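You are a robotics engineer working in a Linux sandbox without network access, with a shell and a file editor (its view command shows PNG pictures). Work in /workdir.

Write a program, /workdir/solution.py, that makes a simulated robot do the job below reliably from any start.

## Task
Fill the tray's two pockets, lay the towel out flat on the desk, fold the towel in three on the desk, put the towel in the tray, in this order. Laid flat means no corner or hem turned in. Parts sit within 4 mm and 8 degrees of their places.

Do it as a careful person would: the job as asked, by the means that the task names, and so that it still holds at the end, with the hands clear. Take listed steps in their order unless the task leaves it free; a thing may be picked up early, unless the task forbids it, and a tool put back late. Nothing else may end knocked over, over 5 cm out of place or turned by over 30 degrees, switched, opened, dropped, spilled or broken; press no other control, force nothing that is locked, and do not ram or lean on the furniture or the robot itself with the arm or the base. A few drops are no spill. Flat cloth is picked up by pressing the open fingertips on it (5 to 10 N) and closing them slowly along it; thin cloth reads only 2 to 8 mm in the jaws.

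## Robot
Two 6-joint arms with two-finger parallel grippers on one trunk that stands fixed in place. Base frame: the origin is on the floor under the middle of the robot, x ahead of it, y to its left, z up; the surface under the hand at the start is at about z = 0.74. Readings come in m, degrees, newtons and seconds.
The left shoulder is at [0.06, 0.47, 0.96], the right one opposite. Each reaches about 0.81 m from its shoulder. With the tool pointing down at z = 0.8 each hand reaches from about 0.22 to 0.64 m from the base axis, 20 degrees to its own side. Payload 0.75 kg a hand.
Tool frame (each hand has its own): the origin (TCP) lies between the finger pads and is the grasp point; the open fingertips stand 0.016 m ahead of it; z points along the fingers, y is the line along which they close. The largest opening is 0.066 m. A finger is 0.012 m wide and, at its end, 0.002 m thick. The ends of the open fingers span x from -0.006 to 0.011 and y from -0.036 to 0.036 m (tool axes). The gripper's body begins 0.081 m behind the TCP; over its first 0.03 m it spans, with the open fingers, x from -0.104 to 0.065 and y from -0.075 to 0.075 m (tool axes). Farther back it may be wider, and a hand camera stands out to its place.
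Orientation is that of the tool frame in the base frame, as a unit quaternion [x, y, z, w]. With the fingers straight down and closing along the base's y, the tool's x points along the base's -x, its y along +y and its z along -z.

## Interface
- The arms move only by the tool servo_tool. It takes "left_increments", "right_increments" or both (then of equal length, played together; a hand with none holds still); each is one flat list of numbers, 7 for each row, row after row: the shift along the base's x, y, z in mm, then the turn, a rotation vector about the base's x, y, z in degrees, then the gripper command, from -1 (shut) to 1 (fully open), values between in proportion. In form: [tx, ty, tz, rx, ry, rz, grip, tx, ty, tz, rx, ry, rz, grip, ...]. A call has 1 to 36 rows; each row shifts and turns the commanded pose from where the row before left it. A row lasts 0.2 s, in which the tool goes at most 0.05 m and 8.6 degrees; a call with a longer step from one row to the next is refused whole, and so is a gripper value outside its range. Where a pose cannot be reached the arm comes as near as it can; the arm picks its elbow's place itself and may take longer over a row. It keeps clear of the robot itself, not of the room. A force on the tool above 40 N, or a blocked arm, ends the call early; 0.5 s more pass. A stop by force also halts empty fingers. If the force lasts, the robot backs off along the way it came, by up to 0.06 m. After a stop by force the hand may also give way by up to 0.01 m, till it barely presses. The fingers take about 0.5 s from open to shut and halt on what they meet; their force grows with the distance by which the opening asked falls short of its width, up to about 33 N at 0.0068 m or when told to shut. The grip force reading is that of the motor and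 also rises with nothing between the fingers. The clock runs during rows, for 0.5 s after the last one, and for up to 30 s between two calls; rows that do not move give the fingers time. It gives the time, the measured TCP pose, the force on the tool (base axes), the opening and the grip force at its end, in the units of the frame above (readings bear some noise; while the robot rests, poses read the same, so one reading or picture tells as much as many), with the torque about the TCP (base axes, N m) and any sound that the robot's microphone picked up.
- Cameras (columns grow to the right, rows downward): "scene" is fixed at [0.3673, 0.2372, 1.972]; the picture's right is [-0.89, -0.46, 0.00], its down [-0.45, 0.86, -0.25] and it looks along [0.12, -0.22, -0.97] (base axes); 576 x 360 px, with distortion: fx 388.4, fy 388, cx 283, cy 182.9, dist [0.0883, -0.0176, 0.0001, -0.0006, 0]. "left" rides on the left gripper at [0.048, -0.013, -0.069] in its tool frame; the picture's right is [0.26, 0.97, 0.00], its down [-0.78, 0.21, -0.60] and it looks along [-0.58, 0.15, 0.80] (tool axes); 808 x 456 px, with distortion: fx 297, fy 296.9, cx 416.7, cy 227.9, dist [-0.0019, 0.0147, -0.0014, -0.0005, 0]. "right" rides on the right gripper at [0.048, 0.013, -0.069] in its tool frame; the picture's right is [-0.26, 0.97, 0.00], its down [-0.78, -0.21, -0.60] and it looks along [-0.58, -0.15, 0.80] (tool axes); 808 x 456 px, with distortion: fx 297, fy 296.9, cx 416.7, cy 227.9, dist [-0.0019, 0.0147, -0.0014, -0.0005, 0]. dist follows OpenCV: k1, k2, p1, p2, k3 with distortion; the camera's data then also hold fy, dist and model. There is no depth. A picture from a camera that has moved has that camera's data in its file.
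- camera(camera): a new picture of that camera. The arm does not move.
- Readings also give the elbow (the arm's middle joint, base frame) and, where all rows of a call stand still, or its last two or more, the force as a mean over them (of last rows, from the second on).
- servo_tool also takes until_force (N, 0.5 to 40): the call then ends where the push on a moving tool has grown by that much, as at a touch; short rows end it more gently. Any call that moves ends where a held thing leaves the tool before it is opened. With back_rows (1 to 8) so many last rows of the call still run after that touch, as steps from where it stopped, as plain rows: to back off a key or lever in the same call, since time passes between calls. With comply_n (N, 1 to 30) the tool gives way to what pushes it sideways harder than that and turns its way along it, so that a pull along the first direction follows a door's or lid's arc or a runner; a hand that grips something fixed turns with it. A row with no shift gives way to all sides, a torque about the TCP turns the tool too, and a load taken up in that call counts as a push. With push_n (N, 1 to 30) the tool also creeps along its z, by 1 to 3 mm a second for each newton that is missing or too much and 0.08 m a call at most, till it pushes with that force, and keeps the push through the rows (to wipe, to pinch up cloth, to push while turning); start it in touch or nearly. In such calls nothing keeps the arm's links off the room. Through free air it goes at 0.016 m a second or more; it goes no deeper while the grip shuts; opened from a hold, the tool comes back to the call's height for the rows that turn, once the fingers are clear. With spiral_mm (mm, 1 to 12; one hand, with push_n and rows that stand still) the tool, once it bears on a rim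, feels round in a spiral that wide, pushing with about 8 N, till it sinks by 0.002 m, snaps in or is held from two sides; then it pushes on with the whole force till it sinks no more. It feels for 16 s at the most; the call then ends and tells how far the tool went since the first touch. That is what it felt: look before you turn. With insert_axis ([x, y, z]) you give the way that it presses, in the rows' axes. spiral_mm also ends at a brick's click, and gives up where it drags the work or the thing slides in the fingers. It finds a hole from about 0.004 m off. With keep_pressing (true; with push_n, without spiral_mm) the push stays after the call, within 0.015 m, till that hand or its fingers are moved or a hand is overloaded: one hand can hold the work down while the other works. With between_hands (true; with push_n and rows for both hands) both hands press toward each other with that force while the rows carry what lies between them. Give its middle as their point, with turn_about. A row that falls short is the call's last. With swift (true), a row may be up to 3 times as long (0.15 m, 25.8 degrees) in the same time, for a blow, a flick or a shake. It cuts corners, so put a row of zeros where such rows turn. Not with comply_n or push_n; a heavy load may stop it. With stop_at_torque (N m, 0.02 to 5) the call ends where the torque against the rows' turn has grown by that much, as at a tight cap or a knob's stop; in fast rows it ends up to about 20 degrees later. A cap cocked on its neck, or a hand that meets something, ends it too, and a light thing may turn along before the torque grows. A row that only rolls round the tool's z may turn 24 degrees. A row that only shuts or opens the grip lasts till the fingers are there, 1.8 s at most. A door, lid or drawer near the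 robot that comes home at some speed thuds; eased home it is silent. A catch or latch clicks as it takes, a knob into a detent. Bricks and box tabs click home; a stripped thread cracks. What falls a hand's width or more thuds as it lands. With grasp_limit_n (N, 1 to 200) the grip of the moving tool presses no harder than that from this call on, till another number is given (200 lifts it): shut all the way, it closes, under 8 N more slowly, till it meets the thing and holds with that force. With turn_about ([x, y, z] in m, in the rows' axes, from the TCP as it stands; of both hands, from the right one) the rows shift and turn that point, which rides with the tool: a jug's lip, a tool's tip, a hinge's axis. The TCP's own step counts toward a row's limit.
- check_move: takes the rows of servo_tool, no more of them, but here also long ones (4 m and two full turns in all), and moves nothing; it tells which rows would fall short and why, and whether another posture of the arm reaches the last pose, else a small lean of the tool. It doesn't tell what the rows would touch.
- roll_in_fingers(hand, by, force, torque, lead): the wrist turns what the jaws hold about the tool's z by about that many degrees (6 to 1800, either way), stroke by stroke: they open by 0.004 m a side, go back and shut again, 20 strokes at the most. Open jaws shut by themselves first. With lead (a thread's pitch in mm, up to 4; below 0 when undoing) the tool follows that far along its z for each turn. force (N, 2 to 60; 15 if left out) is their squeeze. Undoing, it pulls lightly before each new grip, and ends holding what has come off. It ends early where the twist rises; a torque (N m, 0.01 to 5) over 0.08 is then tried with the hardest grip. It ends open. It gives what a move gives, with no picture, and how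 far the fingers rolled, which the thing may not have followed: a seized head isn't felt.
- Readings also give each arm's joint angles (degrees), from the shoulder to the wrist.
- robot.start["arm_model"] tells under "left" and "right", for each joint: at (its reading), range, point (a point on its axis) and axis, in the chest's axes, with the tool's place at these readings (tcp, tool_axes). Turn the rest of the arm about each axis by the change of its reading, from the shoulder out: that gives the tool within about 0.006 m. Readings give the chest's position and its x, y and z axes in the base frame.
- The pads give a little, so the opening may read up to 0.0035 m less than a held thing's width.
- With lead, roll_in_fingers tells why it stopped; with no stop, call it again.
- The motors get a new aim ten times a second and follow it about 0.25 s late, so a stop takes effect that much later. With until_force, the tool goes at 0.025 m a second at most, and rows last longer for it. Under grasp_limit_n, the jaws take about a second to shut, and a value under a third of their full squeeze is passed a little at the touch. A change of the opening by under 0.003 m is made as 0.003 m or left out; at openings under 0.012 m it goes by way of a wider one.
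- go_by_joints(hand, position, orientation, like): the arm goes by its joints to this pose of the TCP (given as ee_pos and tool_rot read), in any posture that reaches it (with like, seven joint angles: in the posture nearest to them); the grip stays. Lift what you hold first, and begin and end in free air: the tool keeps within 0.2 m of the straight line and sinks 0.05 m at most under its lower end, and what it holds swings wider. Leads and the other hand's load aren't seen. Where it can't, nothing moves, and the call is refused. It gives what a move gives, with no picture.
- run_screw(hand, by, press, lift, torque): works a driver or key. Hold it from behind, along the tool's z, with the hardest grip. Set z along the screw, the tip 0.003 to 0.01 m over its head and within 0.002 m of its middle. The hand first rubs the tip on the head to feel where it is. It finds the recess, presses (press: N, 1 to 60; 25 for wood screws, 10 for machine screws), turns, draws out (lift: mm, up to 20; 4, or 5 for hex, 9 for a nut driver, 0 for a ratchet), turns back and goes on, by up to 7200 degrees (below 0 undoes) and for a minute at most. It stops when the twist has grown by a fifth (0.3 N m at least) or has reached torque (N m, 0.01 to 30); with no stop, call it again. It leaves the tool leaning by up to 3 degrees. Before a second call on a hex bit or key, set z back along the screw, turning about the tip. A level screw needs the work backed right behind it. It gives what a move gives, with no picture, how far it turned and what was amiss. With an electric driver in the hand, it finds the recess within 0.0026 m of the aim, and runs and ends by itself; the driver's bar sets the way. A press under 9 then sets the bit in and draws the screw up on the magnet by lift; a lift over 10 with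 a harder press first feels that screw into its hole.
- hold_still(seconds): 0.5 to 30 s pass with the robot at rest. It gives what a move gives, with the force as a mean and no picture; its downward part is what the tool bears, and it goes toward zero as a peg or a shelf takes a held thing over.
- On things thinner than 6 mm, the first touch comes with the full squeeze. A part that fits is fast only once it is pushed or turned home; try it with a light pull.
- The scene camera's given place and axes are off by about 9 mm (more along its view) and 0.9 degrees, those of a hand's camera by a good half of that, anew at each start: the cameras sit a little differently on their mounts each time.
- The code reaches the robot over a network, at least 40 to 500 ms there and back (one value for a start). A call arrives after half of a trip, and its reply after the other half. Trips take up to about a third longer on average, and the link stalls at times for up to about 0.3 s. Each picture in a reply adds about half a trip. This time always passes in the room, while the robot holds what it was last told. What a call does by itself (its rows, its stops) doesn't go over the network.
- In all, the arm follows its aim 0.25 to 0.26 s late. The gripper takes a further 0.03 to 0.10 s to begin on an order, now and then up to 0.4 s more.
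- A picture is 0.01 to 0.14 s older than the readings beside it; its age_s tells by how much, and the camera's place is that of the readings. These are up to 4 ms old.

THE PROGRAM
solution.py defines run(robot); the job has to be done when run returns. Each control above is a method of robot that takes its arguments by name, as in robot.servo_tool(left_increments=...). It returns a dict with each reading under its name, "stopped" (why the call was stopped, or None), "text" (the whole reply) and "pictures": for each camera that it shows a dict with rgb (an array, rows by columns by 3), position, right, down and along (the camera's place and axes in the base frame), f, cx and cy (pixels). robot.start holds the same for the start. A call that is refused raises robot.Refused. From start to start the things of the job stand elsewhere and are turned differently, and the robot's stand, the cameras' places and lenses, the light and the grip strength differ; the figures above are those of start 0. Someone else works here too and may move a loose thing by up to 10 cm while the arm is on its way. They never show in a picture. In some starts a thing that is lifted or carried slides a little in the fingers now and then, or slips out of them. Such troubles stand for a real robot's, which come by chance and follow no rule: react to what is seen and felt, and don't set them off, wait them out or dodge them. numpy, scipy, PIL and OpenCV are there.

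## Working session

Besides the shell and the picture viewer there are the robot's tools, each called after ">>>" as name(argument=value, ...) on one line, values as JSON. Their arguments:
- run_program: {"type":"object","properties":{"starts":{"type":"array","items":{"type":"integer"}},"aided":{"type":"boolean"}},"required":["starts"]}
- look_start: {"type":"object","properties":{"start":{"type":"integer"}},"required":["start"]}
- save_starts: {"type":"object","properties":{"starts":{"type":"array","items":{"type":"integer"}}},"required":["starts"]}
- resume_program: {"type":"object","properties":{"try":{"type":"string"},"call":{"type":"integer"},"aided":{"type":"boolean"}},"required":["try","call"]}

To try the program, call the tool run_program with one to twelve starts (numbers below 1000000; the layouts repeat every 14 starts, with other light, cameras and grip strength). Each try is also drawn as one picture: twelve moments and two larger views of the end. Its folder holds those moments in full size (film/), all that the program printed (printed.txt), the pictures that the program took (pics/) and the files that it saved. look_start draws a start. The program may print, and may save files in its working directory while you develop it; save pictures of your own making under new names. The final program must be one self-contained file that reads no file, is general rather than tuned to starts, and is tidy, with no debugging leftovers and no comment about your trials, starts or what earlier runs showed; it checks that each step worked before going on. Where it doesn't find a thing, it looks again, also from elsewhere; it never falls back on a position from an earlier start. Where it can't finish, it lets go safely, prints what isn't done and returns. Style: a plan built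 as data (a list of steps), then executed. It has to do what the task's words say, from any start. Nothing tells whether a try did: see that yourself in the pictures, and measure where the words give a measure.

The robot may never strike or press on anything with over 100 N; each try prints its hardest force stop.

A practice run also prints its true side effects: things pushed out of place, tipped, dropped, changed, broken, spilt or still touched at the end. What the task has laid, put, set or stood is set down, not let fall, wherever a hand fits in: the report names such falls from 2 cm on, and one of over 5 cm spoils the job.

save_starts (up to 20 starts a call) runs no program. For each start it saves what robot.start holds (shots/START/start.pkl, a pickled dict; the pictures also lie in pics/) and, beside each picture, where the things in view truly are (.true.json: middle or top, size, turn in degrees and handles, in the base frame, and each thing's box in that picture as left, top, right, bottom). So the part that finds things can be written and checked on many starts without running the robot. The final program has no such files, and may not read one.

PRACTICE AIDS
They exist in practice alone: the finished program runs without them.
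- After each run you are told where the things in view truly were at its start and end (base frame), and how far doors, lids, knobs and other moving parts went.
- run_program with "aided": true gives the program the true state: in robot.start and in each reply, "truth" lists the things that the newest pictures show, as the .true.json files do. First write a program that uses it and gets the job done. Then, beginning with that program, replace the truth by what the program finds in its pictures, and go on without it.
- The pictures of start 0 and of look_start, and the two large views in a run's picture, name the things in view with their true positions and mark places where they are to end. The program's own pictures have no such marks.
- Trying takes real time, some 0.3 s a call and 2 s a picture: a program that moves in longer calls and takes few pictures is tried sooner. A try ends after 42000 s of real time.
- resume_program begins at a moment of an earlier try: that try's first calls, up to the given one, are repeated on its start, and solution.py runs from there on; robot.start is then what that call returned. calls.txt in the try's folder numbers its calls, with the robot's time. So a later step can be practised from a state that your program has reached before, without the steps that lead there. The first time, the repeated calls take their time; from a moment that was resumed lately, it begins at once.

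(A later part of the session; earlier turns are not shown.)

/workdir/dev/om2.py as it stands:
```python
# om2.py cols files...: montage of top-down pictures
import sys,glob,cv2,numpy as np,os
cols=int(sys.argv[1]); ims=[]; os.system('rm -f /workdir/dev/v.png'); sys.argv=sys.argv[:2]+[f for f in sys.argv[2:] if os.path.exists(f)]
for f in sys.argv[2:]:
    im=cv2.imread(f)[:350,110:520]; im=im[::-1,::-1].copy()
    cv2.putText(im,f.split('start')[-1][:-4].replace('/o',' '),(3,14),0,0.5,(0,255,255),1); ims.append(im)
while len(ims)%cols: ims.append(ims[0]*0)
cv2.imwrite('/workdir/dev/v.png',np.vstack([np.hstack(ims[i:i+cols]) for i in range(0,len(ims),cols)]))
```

```bash
cd /workdir; for s in 72 73 75 76 77 78 79; do echo == $s; awk '/> flatten/{f=1} /> fold_far|Could not/{f=0} f' runs/018_start$s/log.txt | grep -E "outline \['left', 'right', 'scene'\]|> lay_|> fold|shut" | sed -E "s/outline \['left', 'right', 'scene'\]//; s/ c \[[^]]*\]//; s/guess [0-9]+ //" | cut -c1-200; done
```

```text
== 72
 301.0 #151   area 0.85 L [357. 354.] W [235. 278.] stray 15 flat False corners (339,145 a92 b2) (311,-131 a91 b1) (694,105 a81 b7) (664,-128 a94 b12)
 312.2 #156  shut True left w 3.6 right w 4.0 span 0.236
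 312.2 #156  > lay_toward  0.234 0.325
 327.0 #163   area 1.02 L [415. 411.] W [279. 269.] stray 8 flat True corners (267,134 a90 b3) (271,-135 a87 b5) (683,141 a93 b1) (681,-138 a92 b2)
 327.0 #163 > fold_near_third 
 337.6 #168  shut True left w 3.6 right w 4.0 span 0.235
 347.8 #176   area 0.71 L [282. 282.] W [278. 275.] stray 8 flat False corners (268,139 a91 b6) (261,-136 a91 b0) (550,133 a90 b2) (542,-145 a92 b1)
== 73
 243.8 #135   area 0.71 L [308. 301.] W [229. 274.] stray 30 flat False corners (407,148 a85 b6) (393,-125 a91 b2) (714,127 a117 b1) (693,-101 a76 b19)
 254.4 #141  shut True left w 4.1 right w 3.7 span 0.238
 254.4 #141  > lay_away  0.236
 266.0 #148   area 1.03 L [413. 413.] W [269. 278.] stray 7 flat True corners (295,137 a93 b2) (302,-141 a92 b1) (708,137 a95 b2) (715,-132 a92 b4)
 266.0 #148 > fold_near_third 
 276.0 #153  shut True left w 3.7 right w 5.8 span 0.241
 285.9 #161   area 0.71 L [282. 281.] W [275. 274.] stray 7 flat False corners (263,137 a90 b3) (265,-137 a92 b1) (546,134 a96 b2) (545,-141 a91 b4)
 499.0 #264   area 0.79 L [321. 341.] W [208. 273.] stray 50 flat False corners (347,151 a90 b5) (364,-121 a92 b3) (664,106 a154 b2) (704,-98 a61 b29)
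 508.5 #269  shut True left w 3.7 right w 4.1 span 0.235
 508.5 #269  > lay_toward  0.233 0.325
 522.8 #276   area 1.03 L [412. 415.] W [277. 273.] stray 8 flat True corners (279,131 a91 b6) (269,-141 a90 b2) (691,121 a90 b3) (684,-157 a94 b1)
 522.8 #276 > fold_near_third 
 532.6 #281  shut True left w 5.4 right w 5.8 span 0.237
 542.3 #289   area 0.71 L [282. 283.] W [278. 273.] stray 5 flat False corners (262,139 a90 b3) (259,-134 a94 b1) (544,137 a91 b3) (542,-140 a93 b1)
== 75
 242.5 #131   area 0.79 L [336. 369.] W [205. 274.] stray 26 flat False corners (371,155 a91 b3) (329,-115 a89 b5) (702,99 a32 b84) (698,-106 a68 b14)
 255.3 #138  shut True left w 4.1 right w 5.8 span 0.239
 255.3 #138  > lay_toward  0.237 0.325
 269.7 #145   area 1.03 L [413. 416.] W [277. 270.] stray 7 flat True corners (263,142 a86 b6) (267,-129 a89 b7) (676,147 a92 b2) (682,-130 a89 b2)
 269.7 #145 > fold_near_third 
 281.7 #151  shut True left w 5.8 right w 4.1 span 0.238
 291.7 #159   area 0.71 L [284. 286.] W [275. 273.] stray 6 flat False corners (259,134 a90 b2) (259,-140 a90 b4) (543,133 a94 b1) (545,-142 a93 b2)
 510.2 #255   area 0.56 L [428. 393.] W [152. 114.] stray 57 flat False corners (341,37 a113 b2) (321,-75 a90 b2) (769,43 a18 b73) (713,-98 a64 b15)
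== 76
 247.3 #129   area 0.82 L [334. 387.] W [212. 276.] stray 42 flat False corners (369,136 a92 b3) (359,-139 a92 b0) (703,129 a79 b2) (741,-80 a87 b3)
 257.7 #134  shut True left w 4.2 right w 3.8 span 0.235
 257.7 #134  > lay_toward  0.233 0.325
 272.0 #141   area 1.03 L [413. 416.] W [277. 272.] stray 5 flat True corners (279,139 a90 b5) (277,-133 a90 b4) (692,141 a91 b3) (693,-136 a90 b4)
 272.0 #141 > fold_near_third 
 282.2 #146  shut True left w 5.6 right w 3.8 span 0.236
 291.9 #154   area 0.71 L [285. 284.] W [277. 273.] stray 5 flat False corners (260,138 a93 b2) (259,-135 a93 b1) (545,138 a89 b4) (543,-139 a95 b1)
== 77
 548.8 #243   area 0.89 L [399. 356.] W [221. 276.] stray 38 flat False corners (320,153 a95 b1) (323,-123 a92 b2) (715,100 a95 b1) (678,-118 a53 b35)
 562.0 #248  shut True left w 3.2 right w 4.0 span 0.236
 562.0 #248  > lay_toward  0.234 0.325
 577.8 #255   area 1.02 L [415. 412.] W [277. 265.] stray 7 flat True corners (286,137 a89 b6) (269,-127 a91 b5) (701,117 a94 b1) (680,-159 a93 b2)
 577.8 #255 > fold_near_third 
 591.3 #260  shut True left w 2.8 right w 4.0 span 0.230
 602.8 #268   area 0.72 L [281. 286.] W [276. 272.] stray 7 flat False corners (256,139 a93 b2) (252,-133 a93 b3) (537,141 a93 b2) (538,-135 a93 b3)
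== 78
 322.7 #155   area 0.79 L [341. 330.] W [232. 276.] stray 30 flat False corners (387,152 a91 b14) (368,-123 a89 b4) (726,127 a109 b1) (697,-104 a73 b13)
 335.3 #160  shut True left w 5.4 right w 4.0 span 0.234
 335.3 #160  > lay_away  0.232
 347.8 #167   area 1.01 L [396. 415.] W [262. 273.] stray 13 flat False corners (312,143 a105 b2) (291,-130 a92 b1) (707,139 a88 b7) (706,-123 a91 b5)
 362.0 #173  shut True left w 4.2 right w 5.4 span 0.229
 362.0 #173  > lay_away  0.227
 374.8 #180   area 0.92 L [370. 369.] W [260. 272.] stray 18 flat False corners (320,160 a97 b14) (297,-111 a94 b2) (689,139 a87 b6) (666,-120 a85 b5)
 387.3 #185  shut True left w 8.6 right w 4.0 span 0.230
 387.3 #185  > lay_away  0.228
 399.7 #192   area 1.02 L [415. 414.] W [261. 277.] stray 7 flat False corners (304,157 a93 b1) (289,-119 a94 b1) (718,133 a91 b4) (703,-127 a95 b5)
 412.3 #197  shut True left w 4.0 right w 5.4 span 0.237
 412.3 #197  > lay_away  0.235
 425.1 #204   area 1.03 L [413. 415.] W [264. 276.] stray 7 flat True corners (286,139 a96 b1) (289,-137 a93 b2) (698,139 a95 b2) (703,-126 a92 b6)
 425.1 #204 > fold_near_third 
 439.5 #210  shut True left w 4.2 right w 4.2 span 0.239
 450.9 #218   area 0.71 L [284. 280.] W [270. 273.] stray 6 flat False corners (261,134 a90 b4) (262,-139 a90 b3) (545,132 a94 b3) (542,-138 a91 b6)
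== 79
 380.3 #186   area 0.88 L [346. 403.] W [212. 277.] stray 30 flat False corners (351,159 a91 b2) (327,-117 a92 b1) (693,101 a105 b8) (729,-108 a89 b5)
 391.5 #191  shut True left w 6.2 right w 5.4 span 0.238
 391.5 #191  > lay_toward  0.236 0.325
 406.4 #198   area 1.03 L [416. 413.] W [277. 267.] stray 6 flat True corners (258,133 a92 b3) (261,-135 a90 b5) (674,145 a92 b2) (674,-132 a92 b2)
 406.4 #198 > fold_near_third 
 417.6 #203  shut True left w 5.1 right w 5.4 span 0.230
 427.8 #211   area 0.71 L [282. 284.] W [274. 275.] stray 6 flat False corners (265,139 a89 b2) (262,-135 a91 b3) (547,138 a93 b2) (546,-136 a92 b2)
```

```bash
cd /workdir; python3 dev/om2.py 4 $(ls runs/018_start78/o*flatten.png | awk 'NR%2==1') $(ls runs/018_start74/o*flatten.png | head -3) $(ls runs/018_start75/o*flatten.png | tail -2) $(ls runs/018_start80/o*flatten.png | tail -1) $(ls runs/018_start69/o*flatten.png | tail -1)
```

```text
(no output)
```

View /workdir/dev/v.png

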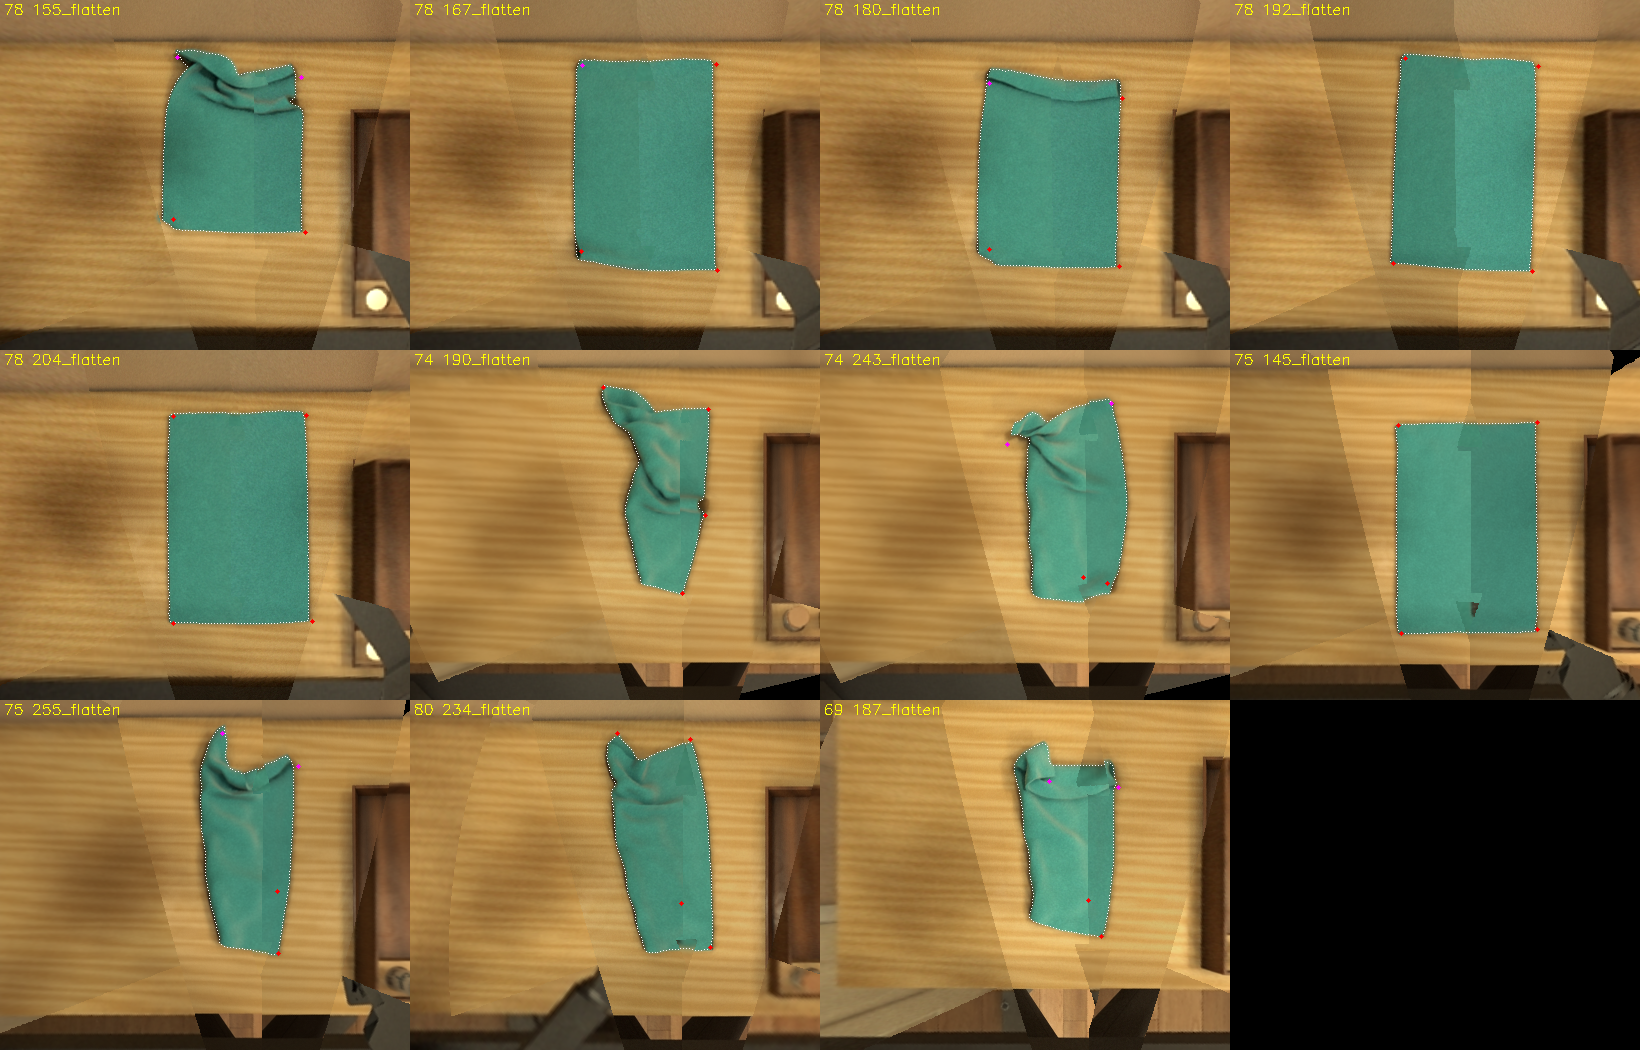

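```bash
cd /workdir; wc -l dev/src/*.py; cat dev/src/g_towel.py
```

```text
  192 dev/src/a_geometry.py
  349 dev/src/b_model.py
  204 dev/src/c_parts_sight.py
  108 dev/src/c_towel_sight.py
  266 dev/src/d_rig.py
  315 dev/src/e_parts.py
  498 dev/src/g_towel.py
   71 dev/src/z_plan.py
 2003 total


# ---------------------------------------------------------------- pinching cloth

FINGERTIP = vec(0.005, 0, 0.0155)
FACING = {hand: -90 * SIDE[hand] for hand in HANDS}
DEEPEST_Z, HELD_LOW_Z = DESK_Z - 0.0035, DESK_Z + 0.029
TIP_DEPTH, HEM_DEPTH, HEM_MARGIN = 0.025, 0.035, 0.019
NEAREST_HEM = 0.258
LEAST_CLOTH = 0.0025
FIRM_PRESS = 13.0
ARM_GIVE = 0.0019  # metres for each newton, with the hand a metre from the shoulder


@dataclass
class Pinch:
    """The open jaws press down in a pose and shut while the hand slides, so that one finger can stay in place."""
    pose: np.ndarray
    opening: float
    slide: np.ndarray
    skew: float


def pinch_at(arm, point, yaw, leeway, z=DESK_Z + 0.0005, least=0, opening=OPEN, slide=(0.0, 0.0), roll=0.0):
    """The pinch that shuts on a point with the least lean and the least skew from a yaw; None if out of reach."""
    bearing = bearing_of(arm.hand, point)
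    choices = [(abs(skew) / 2 + abs(lean), skew, lean) for skew in range(-leeway, leeway + 1, 5) for lean in range(-32, 33, 2)
               if abs(wrap(yaw - skew - bearing)) < 158 and (lean >= least or not least)]
    for _, skew, lean in sorted(choices):
        taken = bearing + wrap(yaw - skew - bearing)
        pose = leaning((*(point - slide), z), taken, lean, roll * np.sign(np.dot(slide, toward(taken + 90))))
        pose[:3] -= axes_of(pose) @ FINGERTIP
        if arm.reaches(moved(pose, z=0.002), opening) and arm.reaches(moved(pose, *slide, 0.04), 0):
            return Pinch(pose, opening, vec(*slide), skew)
    return None


def tip_pinch(arm, corner, deeper=0.0):
    """Gathers a tip from both sides, with the cloth running ahead of the hand; a narrow tip farther in."""
    depth = TIP_DEPTH + deeper + 0.02 * (corner.angle < 45)
    return pinch_at(arm, corner.point + depth * corner.inward, heading(corner.inward), 45)


def hem_pinch(arm, corner, partner, deeper):
    """Gathers the hem that runs from a corner to its partner: the inner finger stays, the outer one sweeps it in."""
    along = corner.side_toward(partner)
    inward = across(along) * np.sign(across(along) @ corner.inward)
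    point = corner.point + HEM_MARGIN * along + (HEM_DEPTH + deeper) * inward
    least = 12 if norm(partner - corner.point) > 0.24 else 22
    pinches = (pinch_at(arm, point, heading(along), 30, least=least, opening=0.05, slide=0.024 * inward, roll=roll)
               for roll in (5, 1))
    return next(filter(None, pinches), None)


def too_near(outline):
    """By how much the near hem lies too close to the robot for a pinch of the usual depth."""
    return max(NEAREST_HEM - min(corner.point[0] for corner in outline.box()[NEAR].values()), 0.0)


def end_pinches(rig, end):
    """A choice of pinches for both hands, at the two corners of an end that is about as wide as the towel."""
    def choose(outline, deeper):
        corners = outline.box()[end]
        if not 0.19 < norm(corners['left'].point - corners['right'].point) < TOWEL_WIDTH + 0.03:
            return dict.fromkeys(HANDS)
        deeper = too_near(outline) * (end == NEAR)
        return {hand: hem_pinch(arm, corners[hand], corners[OTHER[hand]].point, deeper) for hand, arm in rig.arms.items()}
    return choose


def overview(rig, z=DESK_Z + CLOTH / 2):
    """Looks down on the towel from both sides, and again from elsewhere until its whole rim has been seen."""
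    places = [rig.towel.centre] if rig.towel.found else []
    for place in places + [vec(0.45, 0.0), vec(0.5, 0.3), vec(0.3, 0.0), vec(0.45, -0.3)]:
        x, y = np.clip(place, (0.3, -0.3), (0.45, 0.3))
        rig.travel({hand: arm.reaching(leaning((x, SIDE[hand] * max(SIDE[hand] * y + 0.2, 0.08), 1.05), FACING[hand], 8))
                    for hand, arm in rig.arms.items()}, OPEN)
        rig.towel = Outline(rig.model, [rig.look(name) for name in (*HANDS, 'scene')], z)
        if rig.towel.found and rig.towel.guesswork < 0.012:
            break
    if not rig.towel.found:
        raise Trouble('the towel is not to be seen')
    return rig.towel


def release(rig, sweeps):
    """Opens the jaws a little and sweeps the gathered cloth out flat, each hand in its own direction."""
    ways = {}
    for hand, direction in sweeps.items():
        pose = rig.arms[hand].pose
        ways[hand] = [Leg(jaw=0.03, rows=2), Leg(moved(pose, *(0.03 * direction), 0.003), rows=3),
                      Leg(moved(pose, *(0.04 * direction), 0.06), rows=2)]
    rig.go(ways)


def press(rig, pinches):
    """Sets the open fingertips on the cloth, and lowers them further until they press firmly."""
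    rig.bear({hand: [Leg(moved(pinch.pose, z=0.045), pinch.opening), Leg(moved(pinch.pose, z=0.014), rows=2),
                     Leg(pinch.pose, rows=3), Leg()] for hand, pinch in pinches.items()})
    if any(norm(rig.arms[hand].tool[0][:2] - pinch.pose[:2]) > 0.02 for hand, pinch in pinches.items()):
        raise Trouble('a hand does not get to the towel')
    for _ in range(5):
        depths = {}
        for hand in pinches:
            pose, force = rig.arms[hand].pose, rig.arms[hand].force[2]
            wanted = (FIRM_PRESS - force) * ARM_GIVE * norm(pose[:2] - SHOULDER[hand][:2]) ** 2
            depths[hand] = min(wanted, pose[2] + axes_of(pose)[2] @ FINGERTIP - DEEPEST_Z)
        if max(depths.values()) < 0.001:
            break
        rig.bear({hand: Leg(moved(rig.arms[hand].pose, z=-depth), rows=2) for hand, depth in depths.items() if depth > 0})


def shut_on_cloth(rig, pinches):
    """Shuts the pressed jaws slowly and lifts them a little; unless all hold a fold, puts it down again."""
    shut = {hand: moved(rig.arms[hand].pose, *pinch.slide) for hand, pinch in pinches.items()}
    rig.skews.update({hand: pinch.skew for hand, pinch in pinches.items()})
    try:
        rig.go({hand: [Leg(pose, 0.0, rows=7), Leg(rows=2), Leg(moved(pose, z=0.045), rows=3)] for hand, pose in shut.items()})
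        if all(rig.arms[hand].width > LEAST_CLOTH for hand in pinches):
            return True
    except Halt:
        pass
    rig.go({hand: Leg(moved(pose, z=0.016), rows=2) for hand, pose in shut.items()})
    release(rig, {hand: -unit(pinch.slide) for hand, pinch in pinches.items()})
    return False


def grasp(rig, choose, look, outline=None):
    """Takes the cloth by the pinches that choose finds on an outline, once a close look has borne them out."""
    deeper = 0.0
    for _ in range(4):
        outline = outline or look(rig)
        first = choose(outline, deeper) if outline.found else {None: None}
        if None in first.values():
            raise Trouble('the towel offers no hold where one is needed')
        rig.travel({hand: rig.arms[hand].reaching(moved(pinch.pose, *(-0.035 * toward(pinch.pose[3])), 0.082))
                    for hand, pinch in first.items()}, OPEN)
        closer = Outline(rig.model, outline.views + [rig.look(hand) for hand in first], outline.z)
        pinches, outline = choose(closer, deeper) if closer.found else {None: None}, None
        if None in pinches.values() or any(norm(pinches[hand].pose[:2] - first[hand].pose[:2]) > 0.03 for hand in first):
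            continue
        press(rig, pinches)
        if shut_on_cloth(rig, pinches):
            rig.towel, rig.let_go_at = closer, None
            return pinches
        deeper += 0.01
    raise Trouble('the fingers get no hold of the towel')


def draw(rig, lines, step=0.045, rest=0):
    """Draws held cloth along one line of poses for each hand, then rests for some rows."""
    ways = {hand: [rig.arms[hand].pose] for hand in lines}
    for goals in zip(*lines.values()):
        goals = {hand: rig.arms[hand].reaching(goal) for hand, goal in zip(lines, goals)}
        count = int(np.ceil(max(norm(goals[hand][:3] - way[-1][:3]) for hand, way in ways.items()) / step + 1e-6))
        for hand, way in ways.items():
            way += [rig.arms[hand].reaching(pose) for pose in np.linspace(way[-1], goals[hand], count + 1)[1:]]
    rig.go({hand: way[1:] + [Leg(rows=rest)] * bool(rest) for hand, way in ways.items()}, step=step + 0.001)


def facing(hand, point, tilt=(0.0, 0.0)):
    """The pose of a hand that faces the other one; it leans in, so that their bodies keep apart."""
    return leaning(point, FACING[hand], 15) + vec(0, 0, 0, 0, *tilt)


def abreast(way, span):
    """The lines of both hands for a way of the point between them, given by x, z and the fingers' tilt toward x."""
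    return {hand: [facing(hand, (x, SIDE[hand] * span / 2, z), (tilt, 0)) for x, z, tilt in way] for hand in HANDS}


def span_of(rig):
    return norm(rig.arms['left'].tool[0] - rig.arms['right'].tool[0])


# ---------------------------------------------------------------- opening the towel

TRAIL_ENDS = {'left': vec(0.68, 0.24), 'right': vec(0.45, 0.1)}
TRAIL_HEIGHTS = ((0.0, 1.235), (0.52, 1.135), (0.86, 0.96), (1.0, 0.79))
SLACK_DIAGONAL, SLACK_WIDTH = 0.385, 0.225


def hanging_x(rig):
    """How near to the robot the towel can hang and still be over the desk."""
    return max(rig.model.desk[0, 0] + 0.03, 0.25)


def trail_line(rig, hand):
    return vec(hanging_x(rig) + 0.02, -0.11), TRAIL_ENDS[hand]


def holding(rig, hand, point, course):
    """The pose in which the held cloth runs from the fingers along a course, as far as the wrist can turn."""
    bearing = bearing_of(hand, point)
    return leaning(point, bearing + np.clip(wrap(course - bearing) - rig.skews[hand], -150, 150))


def trail(rig, hand, heights):
    """Hangs the towel from one hand and lands it on a slant, back upward, so that its lowest corner is dragged out behind."""
    top, end = trail_line(rig, hand)
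    start = rig.arms[hand].pose
    rise = [(*(start[:2] + share * (top - start[:2])), max(z, start[2])) for share, z in ((0.3, 1.1), (0.7, 1.28), (1.0, 1.28))]
    landing = [(*(top + share * (end - top)), z) for share, z in heights]
    draw(rig, {hand: [holding(rig, hand, point, heading(top - end)) for point in rise]}, rest=4)
    draw(rig, {hand: [holding(rig, hand, point, heading(top - end)) for point in landing]})


def drop(rig, hands):
    """Lets go of cloth that is held just above the desk."""
    rig.go({hand: [Leg(jaw=0.045, rows=2), moved(rig.arms[hand].pose, *(-0.002 * rig.arms[hand].pose[4:]), 0.07)] for hand in hands})


def put_down(rig, hand):
    pose = rig.arms[hand].pose
    draw(rig, {hand: [moved(pose, z=min(DESK_Z + 0.05 - pose[2], 0))]})
    drop(rig, [hand])
    rig.let_go_at = pose[:2]


def lay_aside(rig, hand):
    rig.park([OTHER[hand]])
    trail(rig, hand, TRAIL_HEIGHTS)
    put_down(rig, hand)


def haul(rig, outline):
    """Takes the towel just anywhere and trails it, which opens it and brings a corner within reach."""
    depth = ndimage.distance_transform_edt(outline.mask) * MAP.cell
    core = MAP.xy[depth >= min(0.035, depth.max())]
    hand = 'left' if outline.centre[1] > -0.05 else 'right'
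    point = outline.centre if rig.model.over_tray(outline.centre) else core[np.argmin(norm(core - SHOULDER[hand][:2]))]
    rig.searches['haul'] += 1
    bearing = bearing_of(hand, point)
    pinch = pinch_at(rig.arms[hand], point, bearing + 45 * (rig.searches['haul'] % 3 - 1), 45, DESK_Z + 0.02)
    if pinch is None:
        raise Trouble('the towel is out of reach')
    rig.park([OTHER[hand]])
    rig.travel({hand: moved(pinch.pose, z=0.06)}, OPEN)
    press(rig, {hand: pinch})
    if shut_on_cloth(rig, {hand: pinch}):
        lay_aside(rig, hand)


def take_corner(rig):
    """The left hand takes the tip that is most likely a corner; now and then it shakes the towel up beforehand."""
    def promise(corner, outline):
        was_held = rig.let_go_at is not None and norm(corner.point - rig.let_go_at) < 0.09
        return norm(corner.point - outline.centre) + 0.04 * corner.is_pointed - was_held

    def choose(outline, deeper):
        corner = max(outline.tips(), key=lambda corner: promise(corner, outline))
        pinches = (tip_pinch(rig.arms['left'], corner, deeper + more) for more in np.arange(0, 0.08, 0.012))
        return {'left': next(filter(None, pinches), None)}

    rig.searches['corner'] += 1
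    for number in range(5):
        outline = overview(rig)
        is_stuck = number == 0 and rig.searches['corner'] % 3 == 0
        is_stack = outline.is_oblong((0.1, 0.33), (0.1, 0.33), 0.02) or rig.model.over_tray(outline.centre)
        if not is_stuck and not is_stack and choose(outline, 0.0)['left'] is not None:
            try:
                grasp(rig, choose, overview, outline)
                return
            except Trouble:
                outline = overview(rig)
        haul(rig, outline)
    raise Trouble('no corner of the towel comes within reach')


def peek(hand, point):
    """A way to look at one spot with a free hand while the other holds the towel."""
    def look(rig):
        back = point - 0.06 * toward(bearing_of(hand, point))
        rig.travel({hand: rig.arms[hand].reaching(outward(hand, (*back, 0.98), -8))}, OPEN)
        return Outline(rig.model, [rig.look(hand), rig.look('scene')])
    return look


def take_tail(rig):
    """The right hand takes the corner that trails farthest behind the left one."""
    def choose(outline, deeper):
        return {'right': tip_pinch(rig.arms['right'], outline.corner(outline.rim @ behind), deeper)}

    top, end = trail_line(rig, 'left')
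    behind = unit(top - end)
    rig.park(['right'])
    trail(rig, 'left', TRAIL_HEIGHTS[:-1])
    grasp(rig, choose, peek('right', top - 0.16 * behind))


def take_neighbour(rig):
    """Lays the slack diagonal down; the right hand then changes to the corner next to the left one's."""
    x, span = hanging_x(rig) + 0.02, min(span_of(rig) + 0.04, SLACK_DIAGONAL)

    def lines(*way):
        return {hand: [holding(rig, hand, (x + ahead, SIDE[hand] * span / 2 - 0.055, z), FACING[hand]) for ahead, z in way]
                for hand in HANDS}

    lifts = {'left': 0.15, 'right': 0.27}
    draw(rig, {hand: [moved(rig.arms[hand].pose, z=lifts[hand]), *line] for hand, line in lines((0, 1.15)).items()}, rest=5)
    draw(rig, lines((0, 1.02), (0.07, 0.96), (0.21, 0.84), (0.35, 0.815)))
    held = rig.arms['left'].pose
    rig.go({'left': rig.arms['left'].reaching(vec(*held[:4], 0, -25))})
    drop(rig, ['right'])

    def choose(outline, deeper):
        corner = outline.corner(outline.rim @ toward(155))
        fits = corner.point[0] < held[0] - 0.08 and norm(corner.point - held[:2]) < 0.3 and 50 < corner.angle < 130
        return {'right': tip_pinch(rig.arms['right'], corner, deeper + 0.005) if fits else None}

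    grasp(rig, choose, peek('right', vec(x + 0.13, 0.04)))


def stretch(rig):
    """Draws the hands apart until the hem between them is nearly straight, or until it holds them back."""
    for _ in range(7):
        asked = rig.arms['left'].pose[1] - rig.arms['right'].pose[1]
        if asked > SLACK_WIDTH - 0.002 or asked - span_of(rig) > 0.011:
            break
        more = min(0.014, SLACK_WIDTH - asked) / 2
        rig.go({hand: Leg(moved(arm.pose, y=SIDE[hand] * more), rows=2) for hand, arm in rig.arms.items()}, touching=True)
    return min(asked, span_of(rig))


def lay_away(rig, span):
    """Hangs the towel by the held hem and lays it down from near to far, so that its free corners come to lie near."""
    x = hanging_x(rig)
    lines = abreast([(0.38, 1.19, 5), (x, 1.19, 0)], span)
    draw(rig, {hand: [moved(rig.arms[hand].pose, z=0.15), *line] for hand, line in lines.items()}, rest=4)
    span = stretch(rig)
    draw(rig, abreast([(x + 0.02, 1.16, 0), (x + 0.14, 1.1, 5), (x + 0.25, 0.98, 5), (x + 0.35, 0.86, 10), (0.66, 0.79, 10)], span))
    drop(rig, HANDS)


def lay_toward(rig, span, x):
    """Hangs the towel by the held hem, lays it down from far to near until the hands are at x, and sweeps the hem out."""
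    draw(rig, abreast([(rig.arms['left'].pose[0], 0.95, 0), (0.55, 1.16, 0), (0.697, 1.14, 0)], span), rest=4)
    draw(rig, abreast([(0.645, 1.11, 0), (x + 0.205, 1.0, 0), (x + 0.065, 0.84, -10), (x, HELD_LOW_Z + 0.001, -20)], span))
    release(rig, {hand: vec(-1, 0.25 * SIDE[hand]) for hand in HANDS})


def spread(rig):
    lay_away(rig, min(span_of(rig), SLACK_WIDTH))


def lies_ready(rig, outline):
    """Whether the towel lies flat on the desk, square before the robot and within reach."""
    left, right = (corner.point for corner in outline.box()[NEAR].values())
    x, y = (left + right) / 2
    return (outline.is_flat and too_near(outline) < 0.016 and np.all(rig.model.on_desk([left, right], -0.006))
            and x < 0.35 and abs(y) < 0.04 and abs(left[0] - right[0]) < 0.03)


def flatten(rig):
    """Takes the near corners and lays the towel down afresh, end for end unless they are clean, until it lies ready."""
    for number in range(9):
        outline = overview(rig)
        if lies_ready(rig, outline):
            return
        if outline.area < 0.5 * TOWEL_LENGTH * TOWEL_WIDTH or number == 8:
            break
        grasp(rig, end_pinches(rig, NEAR), overview, outline)
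        left, right = rig.towel.box()[NEAR].values()
        lengths, widths, _ = rig.towel.measures()
        if left.is_clean and right.is_clean and widths[1] > TOWEL_WIDTH - 0.016 and max(lengths) > 0.315 and number % 4 != 3:
            lay_toward(rig, span_of(rig) - 0.002, max(rig.model.desk[0, 0] + 0.07, 0.325) + too_near(rig.towel))
        else:
            lay_away(rig, span_of(rig) - 0.002)
    raise Trouble('the towel does not lie flat')


# ---------------------------------------------------------------- folding the towel

HALF_FOLDED = 0.292
FOLDED = HALF_FOLDED / 2 + 0.004
STACK_Z = DESK_Z + 2 * CLOTH
FOLD_TILT = -10


def fold_over(rig, landings, direction, depth, reach, layers, angles):
    """Swings a hem that is held at a given depth along an arc of a given reach, and lays its corners on their landings."""
    lines = {}
    for hand, landing in landings.items():
        end = landing - depth * direction + HEM_MARGIN * unit(landings[OTHER[hand]] - landing)
        lines[hand] = [facing(hand, (*(end - reach * (1 + toward(angle)[0]) * direction),
                                     HELD_LOW_Z + layers * CLOTH * angle / 180 + 0.8 * reach * toward(angle)[1]),
                              FOLD_TILT * direction) for angle in angles]
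    draw(rig, lines, step=0.03)
    release(rig, dict.fromkeys(HANDS, direction))


def fold_near_third(rig):
    """Lifts the near end, pulls the far end within reach, and lays the near third over the middle."""
    grasp(rig, end_pinches(rig, NEAR), overview, rig.towel)
    span, aim = span_of(rig) - 0.002, max(rig.model.desk[0, 0] + HALF_FOLDED + 0.025, 0.555)
    draw(rig, abreast([(0.29, 0.85, 0), (aim - 0.31, 0.93, 0)], span), step=0.03, rest=2)
    pulled = Outline(rig.model, [rig.look('scene')])
    far = pulled.rim[(pulled.rim[:, 0] > 0.45) & (np.abs(pulled.rim[:, 1]) < 0.1)]
    far_x = np.median(far[:, 0]) if len(far) else 0.0
    if abs(far_x - aim) > 0.04:
        far_x = aim
    flap, depth = TOWEL_LENGTH - HALF_FOLDED, HEM_DEPTH + too_near(rig.towel)
    landings = {hand: vec(far_x - HALF_FOLDED + flap, SIDE[hand] * (span / 2 + HEM_MARGIN)) for hand in HANDS}
    fold_over(rig, landings, vec(1, 0), depth, flap - depth + 0.005, 1, (80, 110, 140, 165, 180))
    if not overview(rig).is_oblong(HALF_FOLDED + vec(-0.018, 0.022), TOWEL_WIDTH + vec(-0.015, 0.02), 0.016):
        raise Trouble('the first fold is askew')


def fold_far_third(rig):
    """Lays the far third over the other two."""
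    grasp(rig, end_pinches(rig, FAR), overview, rig.towel)
    box = rig.towel.box()
    length = np.mean([box[NEAR][hand].point - box[FAR][hand].point for hand in HANDS], 0)
    direction = unit(length)
    landings = {hand: box[FAR][hand].point + ((box[NEAR][hand].point - box[FAR][hand].point) @ direction - 0.006) * direction
                for hand in HANDS}
    fold_over(rig, landings, direction, HEM_DEPTH, norm(length) / 2 - HEM_DEPTH - 0.003, 2, (35, 60, 90, 120, 150, 180))


def is_folded(outline):
    sizes = (FOLDED + vec(-0.027, 0.022), TOWEL_WIDTH + vec(-0.018, 0.025))
    return outline.found and (outline.is_oblong(*sizes, 0.02) or outline.is_oblong(*sizes[::-1], 0.02))


def view_of_stack(rig):
    """Looks down on the folded towel; in the tray, whose walls hide it from the sides, only from right above."""
    if not (rig.towel.found and rig.model.over_tray(rig.towel.centre)):
        overview(rig, STACK_Z)
    if rig.model.over_tray(rig.towel.centre):
        rig.towel = Outline(rig.model, [view_of_tray(rig)], TRAY_FLOOR_Z + 3 * CLOTH)
    return rig.towel


def check_folds(rig):
    if not is_folded(view_of_stack(rig)):
        raise Trouble('the folds are askew')


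# ---------------------------------------------------------------- stowing the towel

END_DEPTH = 0.047
SHOWING, WATCHING = leaning((0.33, -0.15, 1.09), 0), leaning((0.33, 0.14, 1.05), -90, 25)
# The hand's way into the tray: x in the tray's frame, z, the fingers' tilt, and how much of the towel still hangs.
STOWING_WAY = ((-0.1, 1.09, 0, 1.0), (-0.1, 1.02, 0, 1.0), (-0.05, 0.985, 0, 0.85), (0.035, 0.89, 0, 0.45),
               (0.085, 0.815, 10, 0.1), (0.112, 0.784, 12, 0.0))


def view_of_tray(rig):
    """Looks down into the tray, having found it anew if it is not where it was."""
    for _ in range(2):
        above = leaning((*rig.model.from_tray((0.0, 0.0)), 1.05), rig.model.tray[2] - 90, -10)
        rig.travel({'right': rig.arms['right'].reaching(above)}, OPEN)
        view = rig.look('right')
        if refit_tray(rig, view):
            return view
        survey(rig)
    raise Trouble('the tray is not to be seen')


def hanging_offsets(rig):
    """How far along x the middle of the hanging towel's upper and lower end lie from the right hand."""
    rig.travel({'left': WATCHING}, OPEN)
    view, sheet = rig.look('left'), Grid((0.04, -0.17), (0.36, 0.17), 0.002)
    points = rig.arms['right'].tool[0] + vec(0, 0.015, 0) + sheet.xy @ np.array([(0, 0, -1.0), (1.0, 0, 0)])
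    towel = largest_patch(sample(towel_evidence(view) * (1 - view.hidden), view.camera.project(points)) > 0.5)
    rows = np.flatnonzero(towel.sum(1) * sheet.cell > 0.7 * FOLDED)[:-8]
    if len(rows) * sheet.cell < 0.1:
        raise Trouble('the folded towel does not hang from the hand')
    middles = towel[rows] @ sheet.ys / towel[rows].sum(1)
    return np.polyval(np.polyfit(sheet.xs[rows], middles, 1), (0.0, TOWEL_WIDTH - 0.03))


def stow(rig):
    """Takes the folded towel by one end and lays it into the tray from near to far."""
    def choose(outline, deeper):
        end, inward = outline.short_end()
        return {'right': pinch_at(rig.arms['right'], end + END_DEPTH * inward, heading(inward) - 90, 0, DESK_Z + 0.009,
                                  slide=0.024 * inward, roll=6)}

    model = rig.model
    rig.travel({'left': WATCHING}, OPEN)
    view_of_tray(rig)
    pinch = grasp(rig, choose, view_of_stack, rig.towel)['right']
    start, inward = rig.arms['right'].pose, unit(pinch.slide)
    draw(rig, {'right': [moved(start, *(0.06 * inward), 0.12), moved(start, *(0.08 * inward), 0.29), SHOWING]})
    upper, lower = hanging_offsets(rig)
    line = [vec(*model.from_tray((x, -upper - hanging * (lower - upper))), z, model.tray[2] + 90, *(tilt * toward(model.tray[2])))
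            for x, z, tilt, hanging in STOWING_WAY]
    draw(rig, {'right': line[:1]}, step=0.02, rest=6)
    draw(rig, {'right': line[1:]}, step=0.025)
    release(rig, {'right': 0.7 * toward(model.tray[2])})
    if not lies_in_tray(rig):
        raise Trouble('the towel does not lie neatly within the tray')


def lies_in_tray(rig):
    outline = rig.towel = Outline(rig.model, [view_of_tray(rig)], TRAY_FLOOR_Z + 3 * CLOTH)
    rim = rig.model.to_tray(outline.rim)
    return is_folded(outline) and rim[:, 0].min() > BLOCK_END - 0.012 and np.all(np.abs(rim) < TRAY_HALF + 0.002)
```

```bash
cd /workdir; cat dev/src/z_plan.py dev/src/c_towel_sight.py
```

```text
# ---------------------------------------------------------------- the plan

@dataclass
class Step:
    """A piece of the job. Its action raises Trouble unless it worked; the plan then goes back by so many steps."""
    aim: str
    action: callable
    arguments: tuple = ()
    back: int = 0
    tries: int = 6


PLAN = [
    Step('find desk and tray', survey, tries=3),
    Step('bring the jar to the right hand', bring, (JAR,)),
    Step('set the jar into its pocket', insert, (JAR,), back=1),
    Step('bring the soap to the right hand', bring, (SOAP,)),
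    Step('set the soap into its pocket', insert, (SOAP,), back=1),
    Step('take a corner of the towel', take_corner),
    Step('take the opposite corner', take_tail, back=1, tries=8),
    Step('take a neighbouring corner', take_neighbour, back=2, tries=10),
    Step('spread the towel', spread, back=3),
    Step('lay the towel flat', flatten, back=4),
    Step('fold the near third over', fold_near_third, back=1),
    Step('fold the far third over', fold_far_third, back=6),
    Step('see that the towel is folded in three', check_folds, back=7),
    Step('lay the towel into the tray', stow, back=1),
]


def free_hands(rig):
    """Sets down whatever the hands hold, opens them and lifts them clear."""
    shut = [hand for hand, arm in rig.arms.items() if arm.jaw == 0]
    hand = max(shut, key=lambda hand: rig.arms[hand].width, default=None)
    try:
        if hand and rig.arms[hand].width > 0.02:
            pose = rig.arms[hand].pose
            level = RIM_Z if rig.model.over_tray(pose, 0.02) else DESK_Z
            rig.go({hand: moved(pose, z=min(level + 0.04 - pose[2], 0))}, step=0.008, touching=True)
        elif hand and rig.arms[hand].width > 0.001:
            rig.go({OTHER[hand]: Leg(jaw=OPEN)})
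            (lay_aside if rig.arms[hand].pose[2] > 1.0 else put_down)(rig, hand)
    except Halt:
        pass
    for hand, arm in rig.arms.items():
        try:
            rig.go({hand: [Leg(jaw=OPEN), moved(arm.pose, z=max(TRAVEL_Z - arm.pose[2], 0))]}, step=0.02)
        except Halt:
            pass


def run(robot):
    rig = Rig(robot)
    number, failures = 0, [0] * len(PLAN)
    while number < len(PLAN):
        step = PLAN[number]
        try:
            step.action(rig, *step.arguments)
            number += 1
        except Trouble as trouble:
            print(f'Could not {step.aim}: {trouble}.')
            free_hands(rig)
            failures[number] += 1
            if failures[number] == step.tries:
                print('Not done:', '; '.join(step.aim for step in PLAN[number - step.back:]))
                return
            number -= step.back
    rig.park()
    print('Done.')


# ---------------------------------------------------------------- seeing the towel

TOWEL_LENGTH, TOWEL_WIDTH, CLOTH = 0.415, 0.277, 0.006
MAP = Grid((0.13, -0.56), (0.9, 0.56), 0.002)
NEAR, FAR = -1, 1


@dataclass
class Corner:
    """A tip of the outline, the two sides that run from it, and how far it falls short of their crossing."""
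    point: np.ndarray
    inward: np.ndarray
    sides: np.ndarray
    bluntness: float

    @property
    def angle(self):
        return abs(wrap(heading(self.sides[0]) - heading(self.sides[1])))

    @property
    def is_clean(self):
        return abs(self.angle - 90) < 11 and self.bluntness < 0.0105

    @property
    def is_pointed(self):
        return 55 < self.angle < 115 and self.bluntness < 0.014

    def side_toward(self, point):
        return self.sides[np.argmax(self.sides @ (point - self.point))]


class Outline:
    """The towel seen from above, from several views of which the nearest counts most."""

    def __init__(self, model, views, z=DESK_Z + CLOTH / 2):
        self.views, self.z = views, z
        points, votes = MAP.points(z), 0.0
        for view in views:
            vote = np.round(sample(towel_evidence(view) * (1 - view.hidden), view.camera.project(points)))
            weight = (view.camera.place[2] - z) / norm(points - view.camera.place) ** 3
            votes = votes + weight * np.where(vote < 0, -3, vote)
        votes[~model.on_desk(MAP.xy, -0.005)] = -1
        seen = ndimage.binary_opening(votes > 0, np.ones((2, 2)))
        unseen, nearest = ndimage.distance_transform_edt(~seen & (votes >= 0), return_indices=True)
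        patches = ndimage.label(seen[tuple(nearest)])[0]
        self.mask = ndimage.binary_fill_holes(patches == 1 + np.argmax(np.bincount(patches[seen], minlength=2)[1:]))
        self.area = self.mask.sum() * MAP.cell ** 2
        self.rim = np.zeros((0, 2))
        if np.sum(seen & self.mask) > 250:
            cells = max(cv2.findContours(self.mask.astype(np.uint8), cv2.RETR_EXTERNAL, cv2.CHAIN_APPROX_NONE)[0], key=len)
            loop = MAP.low + MAP.cell * ndimage.gaussian_filter1d(cells[:, 0, ::-1].astype(float), 1, axis=0, mode='wrap')
            length = np.r_[0, np.cumsum(norm(np.diff(loop, axis=0)))]
            self.rim = np.transpose([np.interp(np.arange(0, length[-1], MAP.cell), length, values) for values in loop.T])
            self.centre = MAP.xy[self.mask].mean(0)
            self.guesswork = MAP.cell * MAP.value(unseen, self.rim).max()

    @property
    def found(self):
        return len(self.rim) > 0

    def corner(self, merit):
        """The corner at that point of the rim which has the highest merit."""
        rim = np.roll(self.rim, -np.argmax(merit), axis=0)
        runs = np.array([rim.take(sense * np.arange(12, 44), axis=0, mode='wrap') for sense in (1, -1)])
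        sides = unit(runs[:, 16:].mean(1) - runs[:, :16].mean(1))
        normals = sides[:, ::-1] * vec(-1, 1)
        crossing = np.linalg.lstsq(normals, np.sum(normals * runs.mean(1), 1), rcond=None)[0]
        return Corner(rim[0], unit(runs[:, :12].mean((0, 1)) - rim[0]), sides, norm(rim - crossing).min())

    def tips(self):
        """All corners that stand out from their surroundings."""
        reach = norm(self.rim - self.centre)
        peaks = np.flatnonzero(reach == ndimage.maximum_filter1d(reach, 41, mode='wrap'))
        return [self.corner(np.arange(len(reach)) == peak) for peak in peaks]

    def box(self):
        """The four corners by end (NEAR or FAR) and hand."""
        ahead = toward(wrap(cv2.minAreaRect(self.rim.astype(np.float32))[2], 90))
        return {end: {hand: self.corner(self.rim @ (end * ahead + SIDE[hand] * across(ahead))) for hand in HANDS}
                for end in (NEAR, FAR)}

    def measures(self):
        """The lengths of both sides and of both ends, and how far the rim strays from the box's four lines."""
        box = self.box()
        loop = np.array([box[end][hand].point for end, hand in ((NEAR, 'left'), (FAR, 'left'), (FAR, 'right'), (NEAR, 'right'))])
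        edges = np.roll(loop, -1, axis=0) - loop
        offsets = np.sum((self.rim[:, None] - loop) * unit(edges)[:, ::-1] * vec(-1, 1), -1)
        return norm(edges)[::2], norm(edges)[1::2], np.abs(offsets).min(1).max()

    def short_end(self):
        """The middle of the narrow end that lies more to the right and ahead, and the way inward from there."""
        middle, size, angle = cv2.minAreaRect(self.rim.astype(np.float32))
        along = toward(angle + 90 * (size[1] > size[0]))
        inward = along * np.sign(along @ toward(135))
        return middle - max(size) / 2 * inward, inward

    def is_oblong(self, lengths, widths, strays):
        """Whether it is a straight-sided oblong with measures in the given ranges."""
        length, width, stray = self.measures()
        return stray < strays and all(low < value < high for values, (low, high) in ((length, lengths), (width, widths))
                                      for value in values)

    @property
    def is_flat(self):
        return (self.is_oblong(TOWEL_LENGTH + vec(-0.015, 0.013), TOWEL_WIDTH + vec(-0.0155, 0.012), 0.0115)
                and all(corner.is_clean for end in self.box().values() for corner in end.values()))
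```

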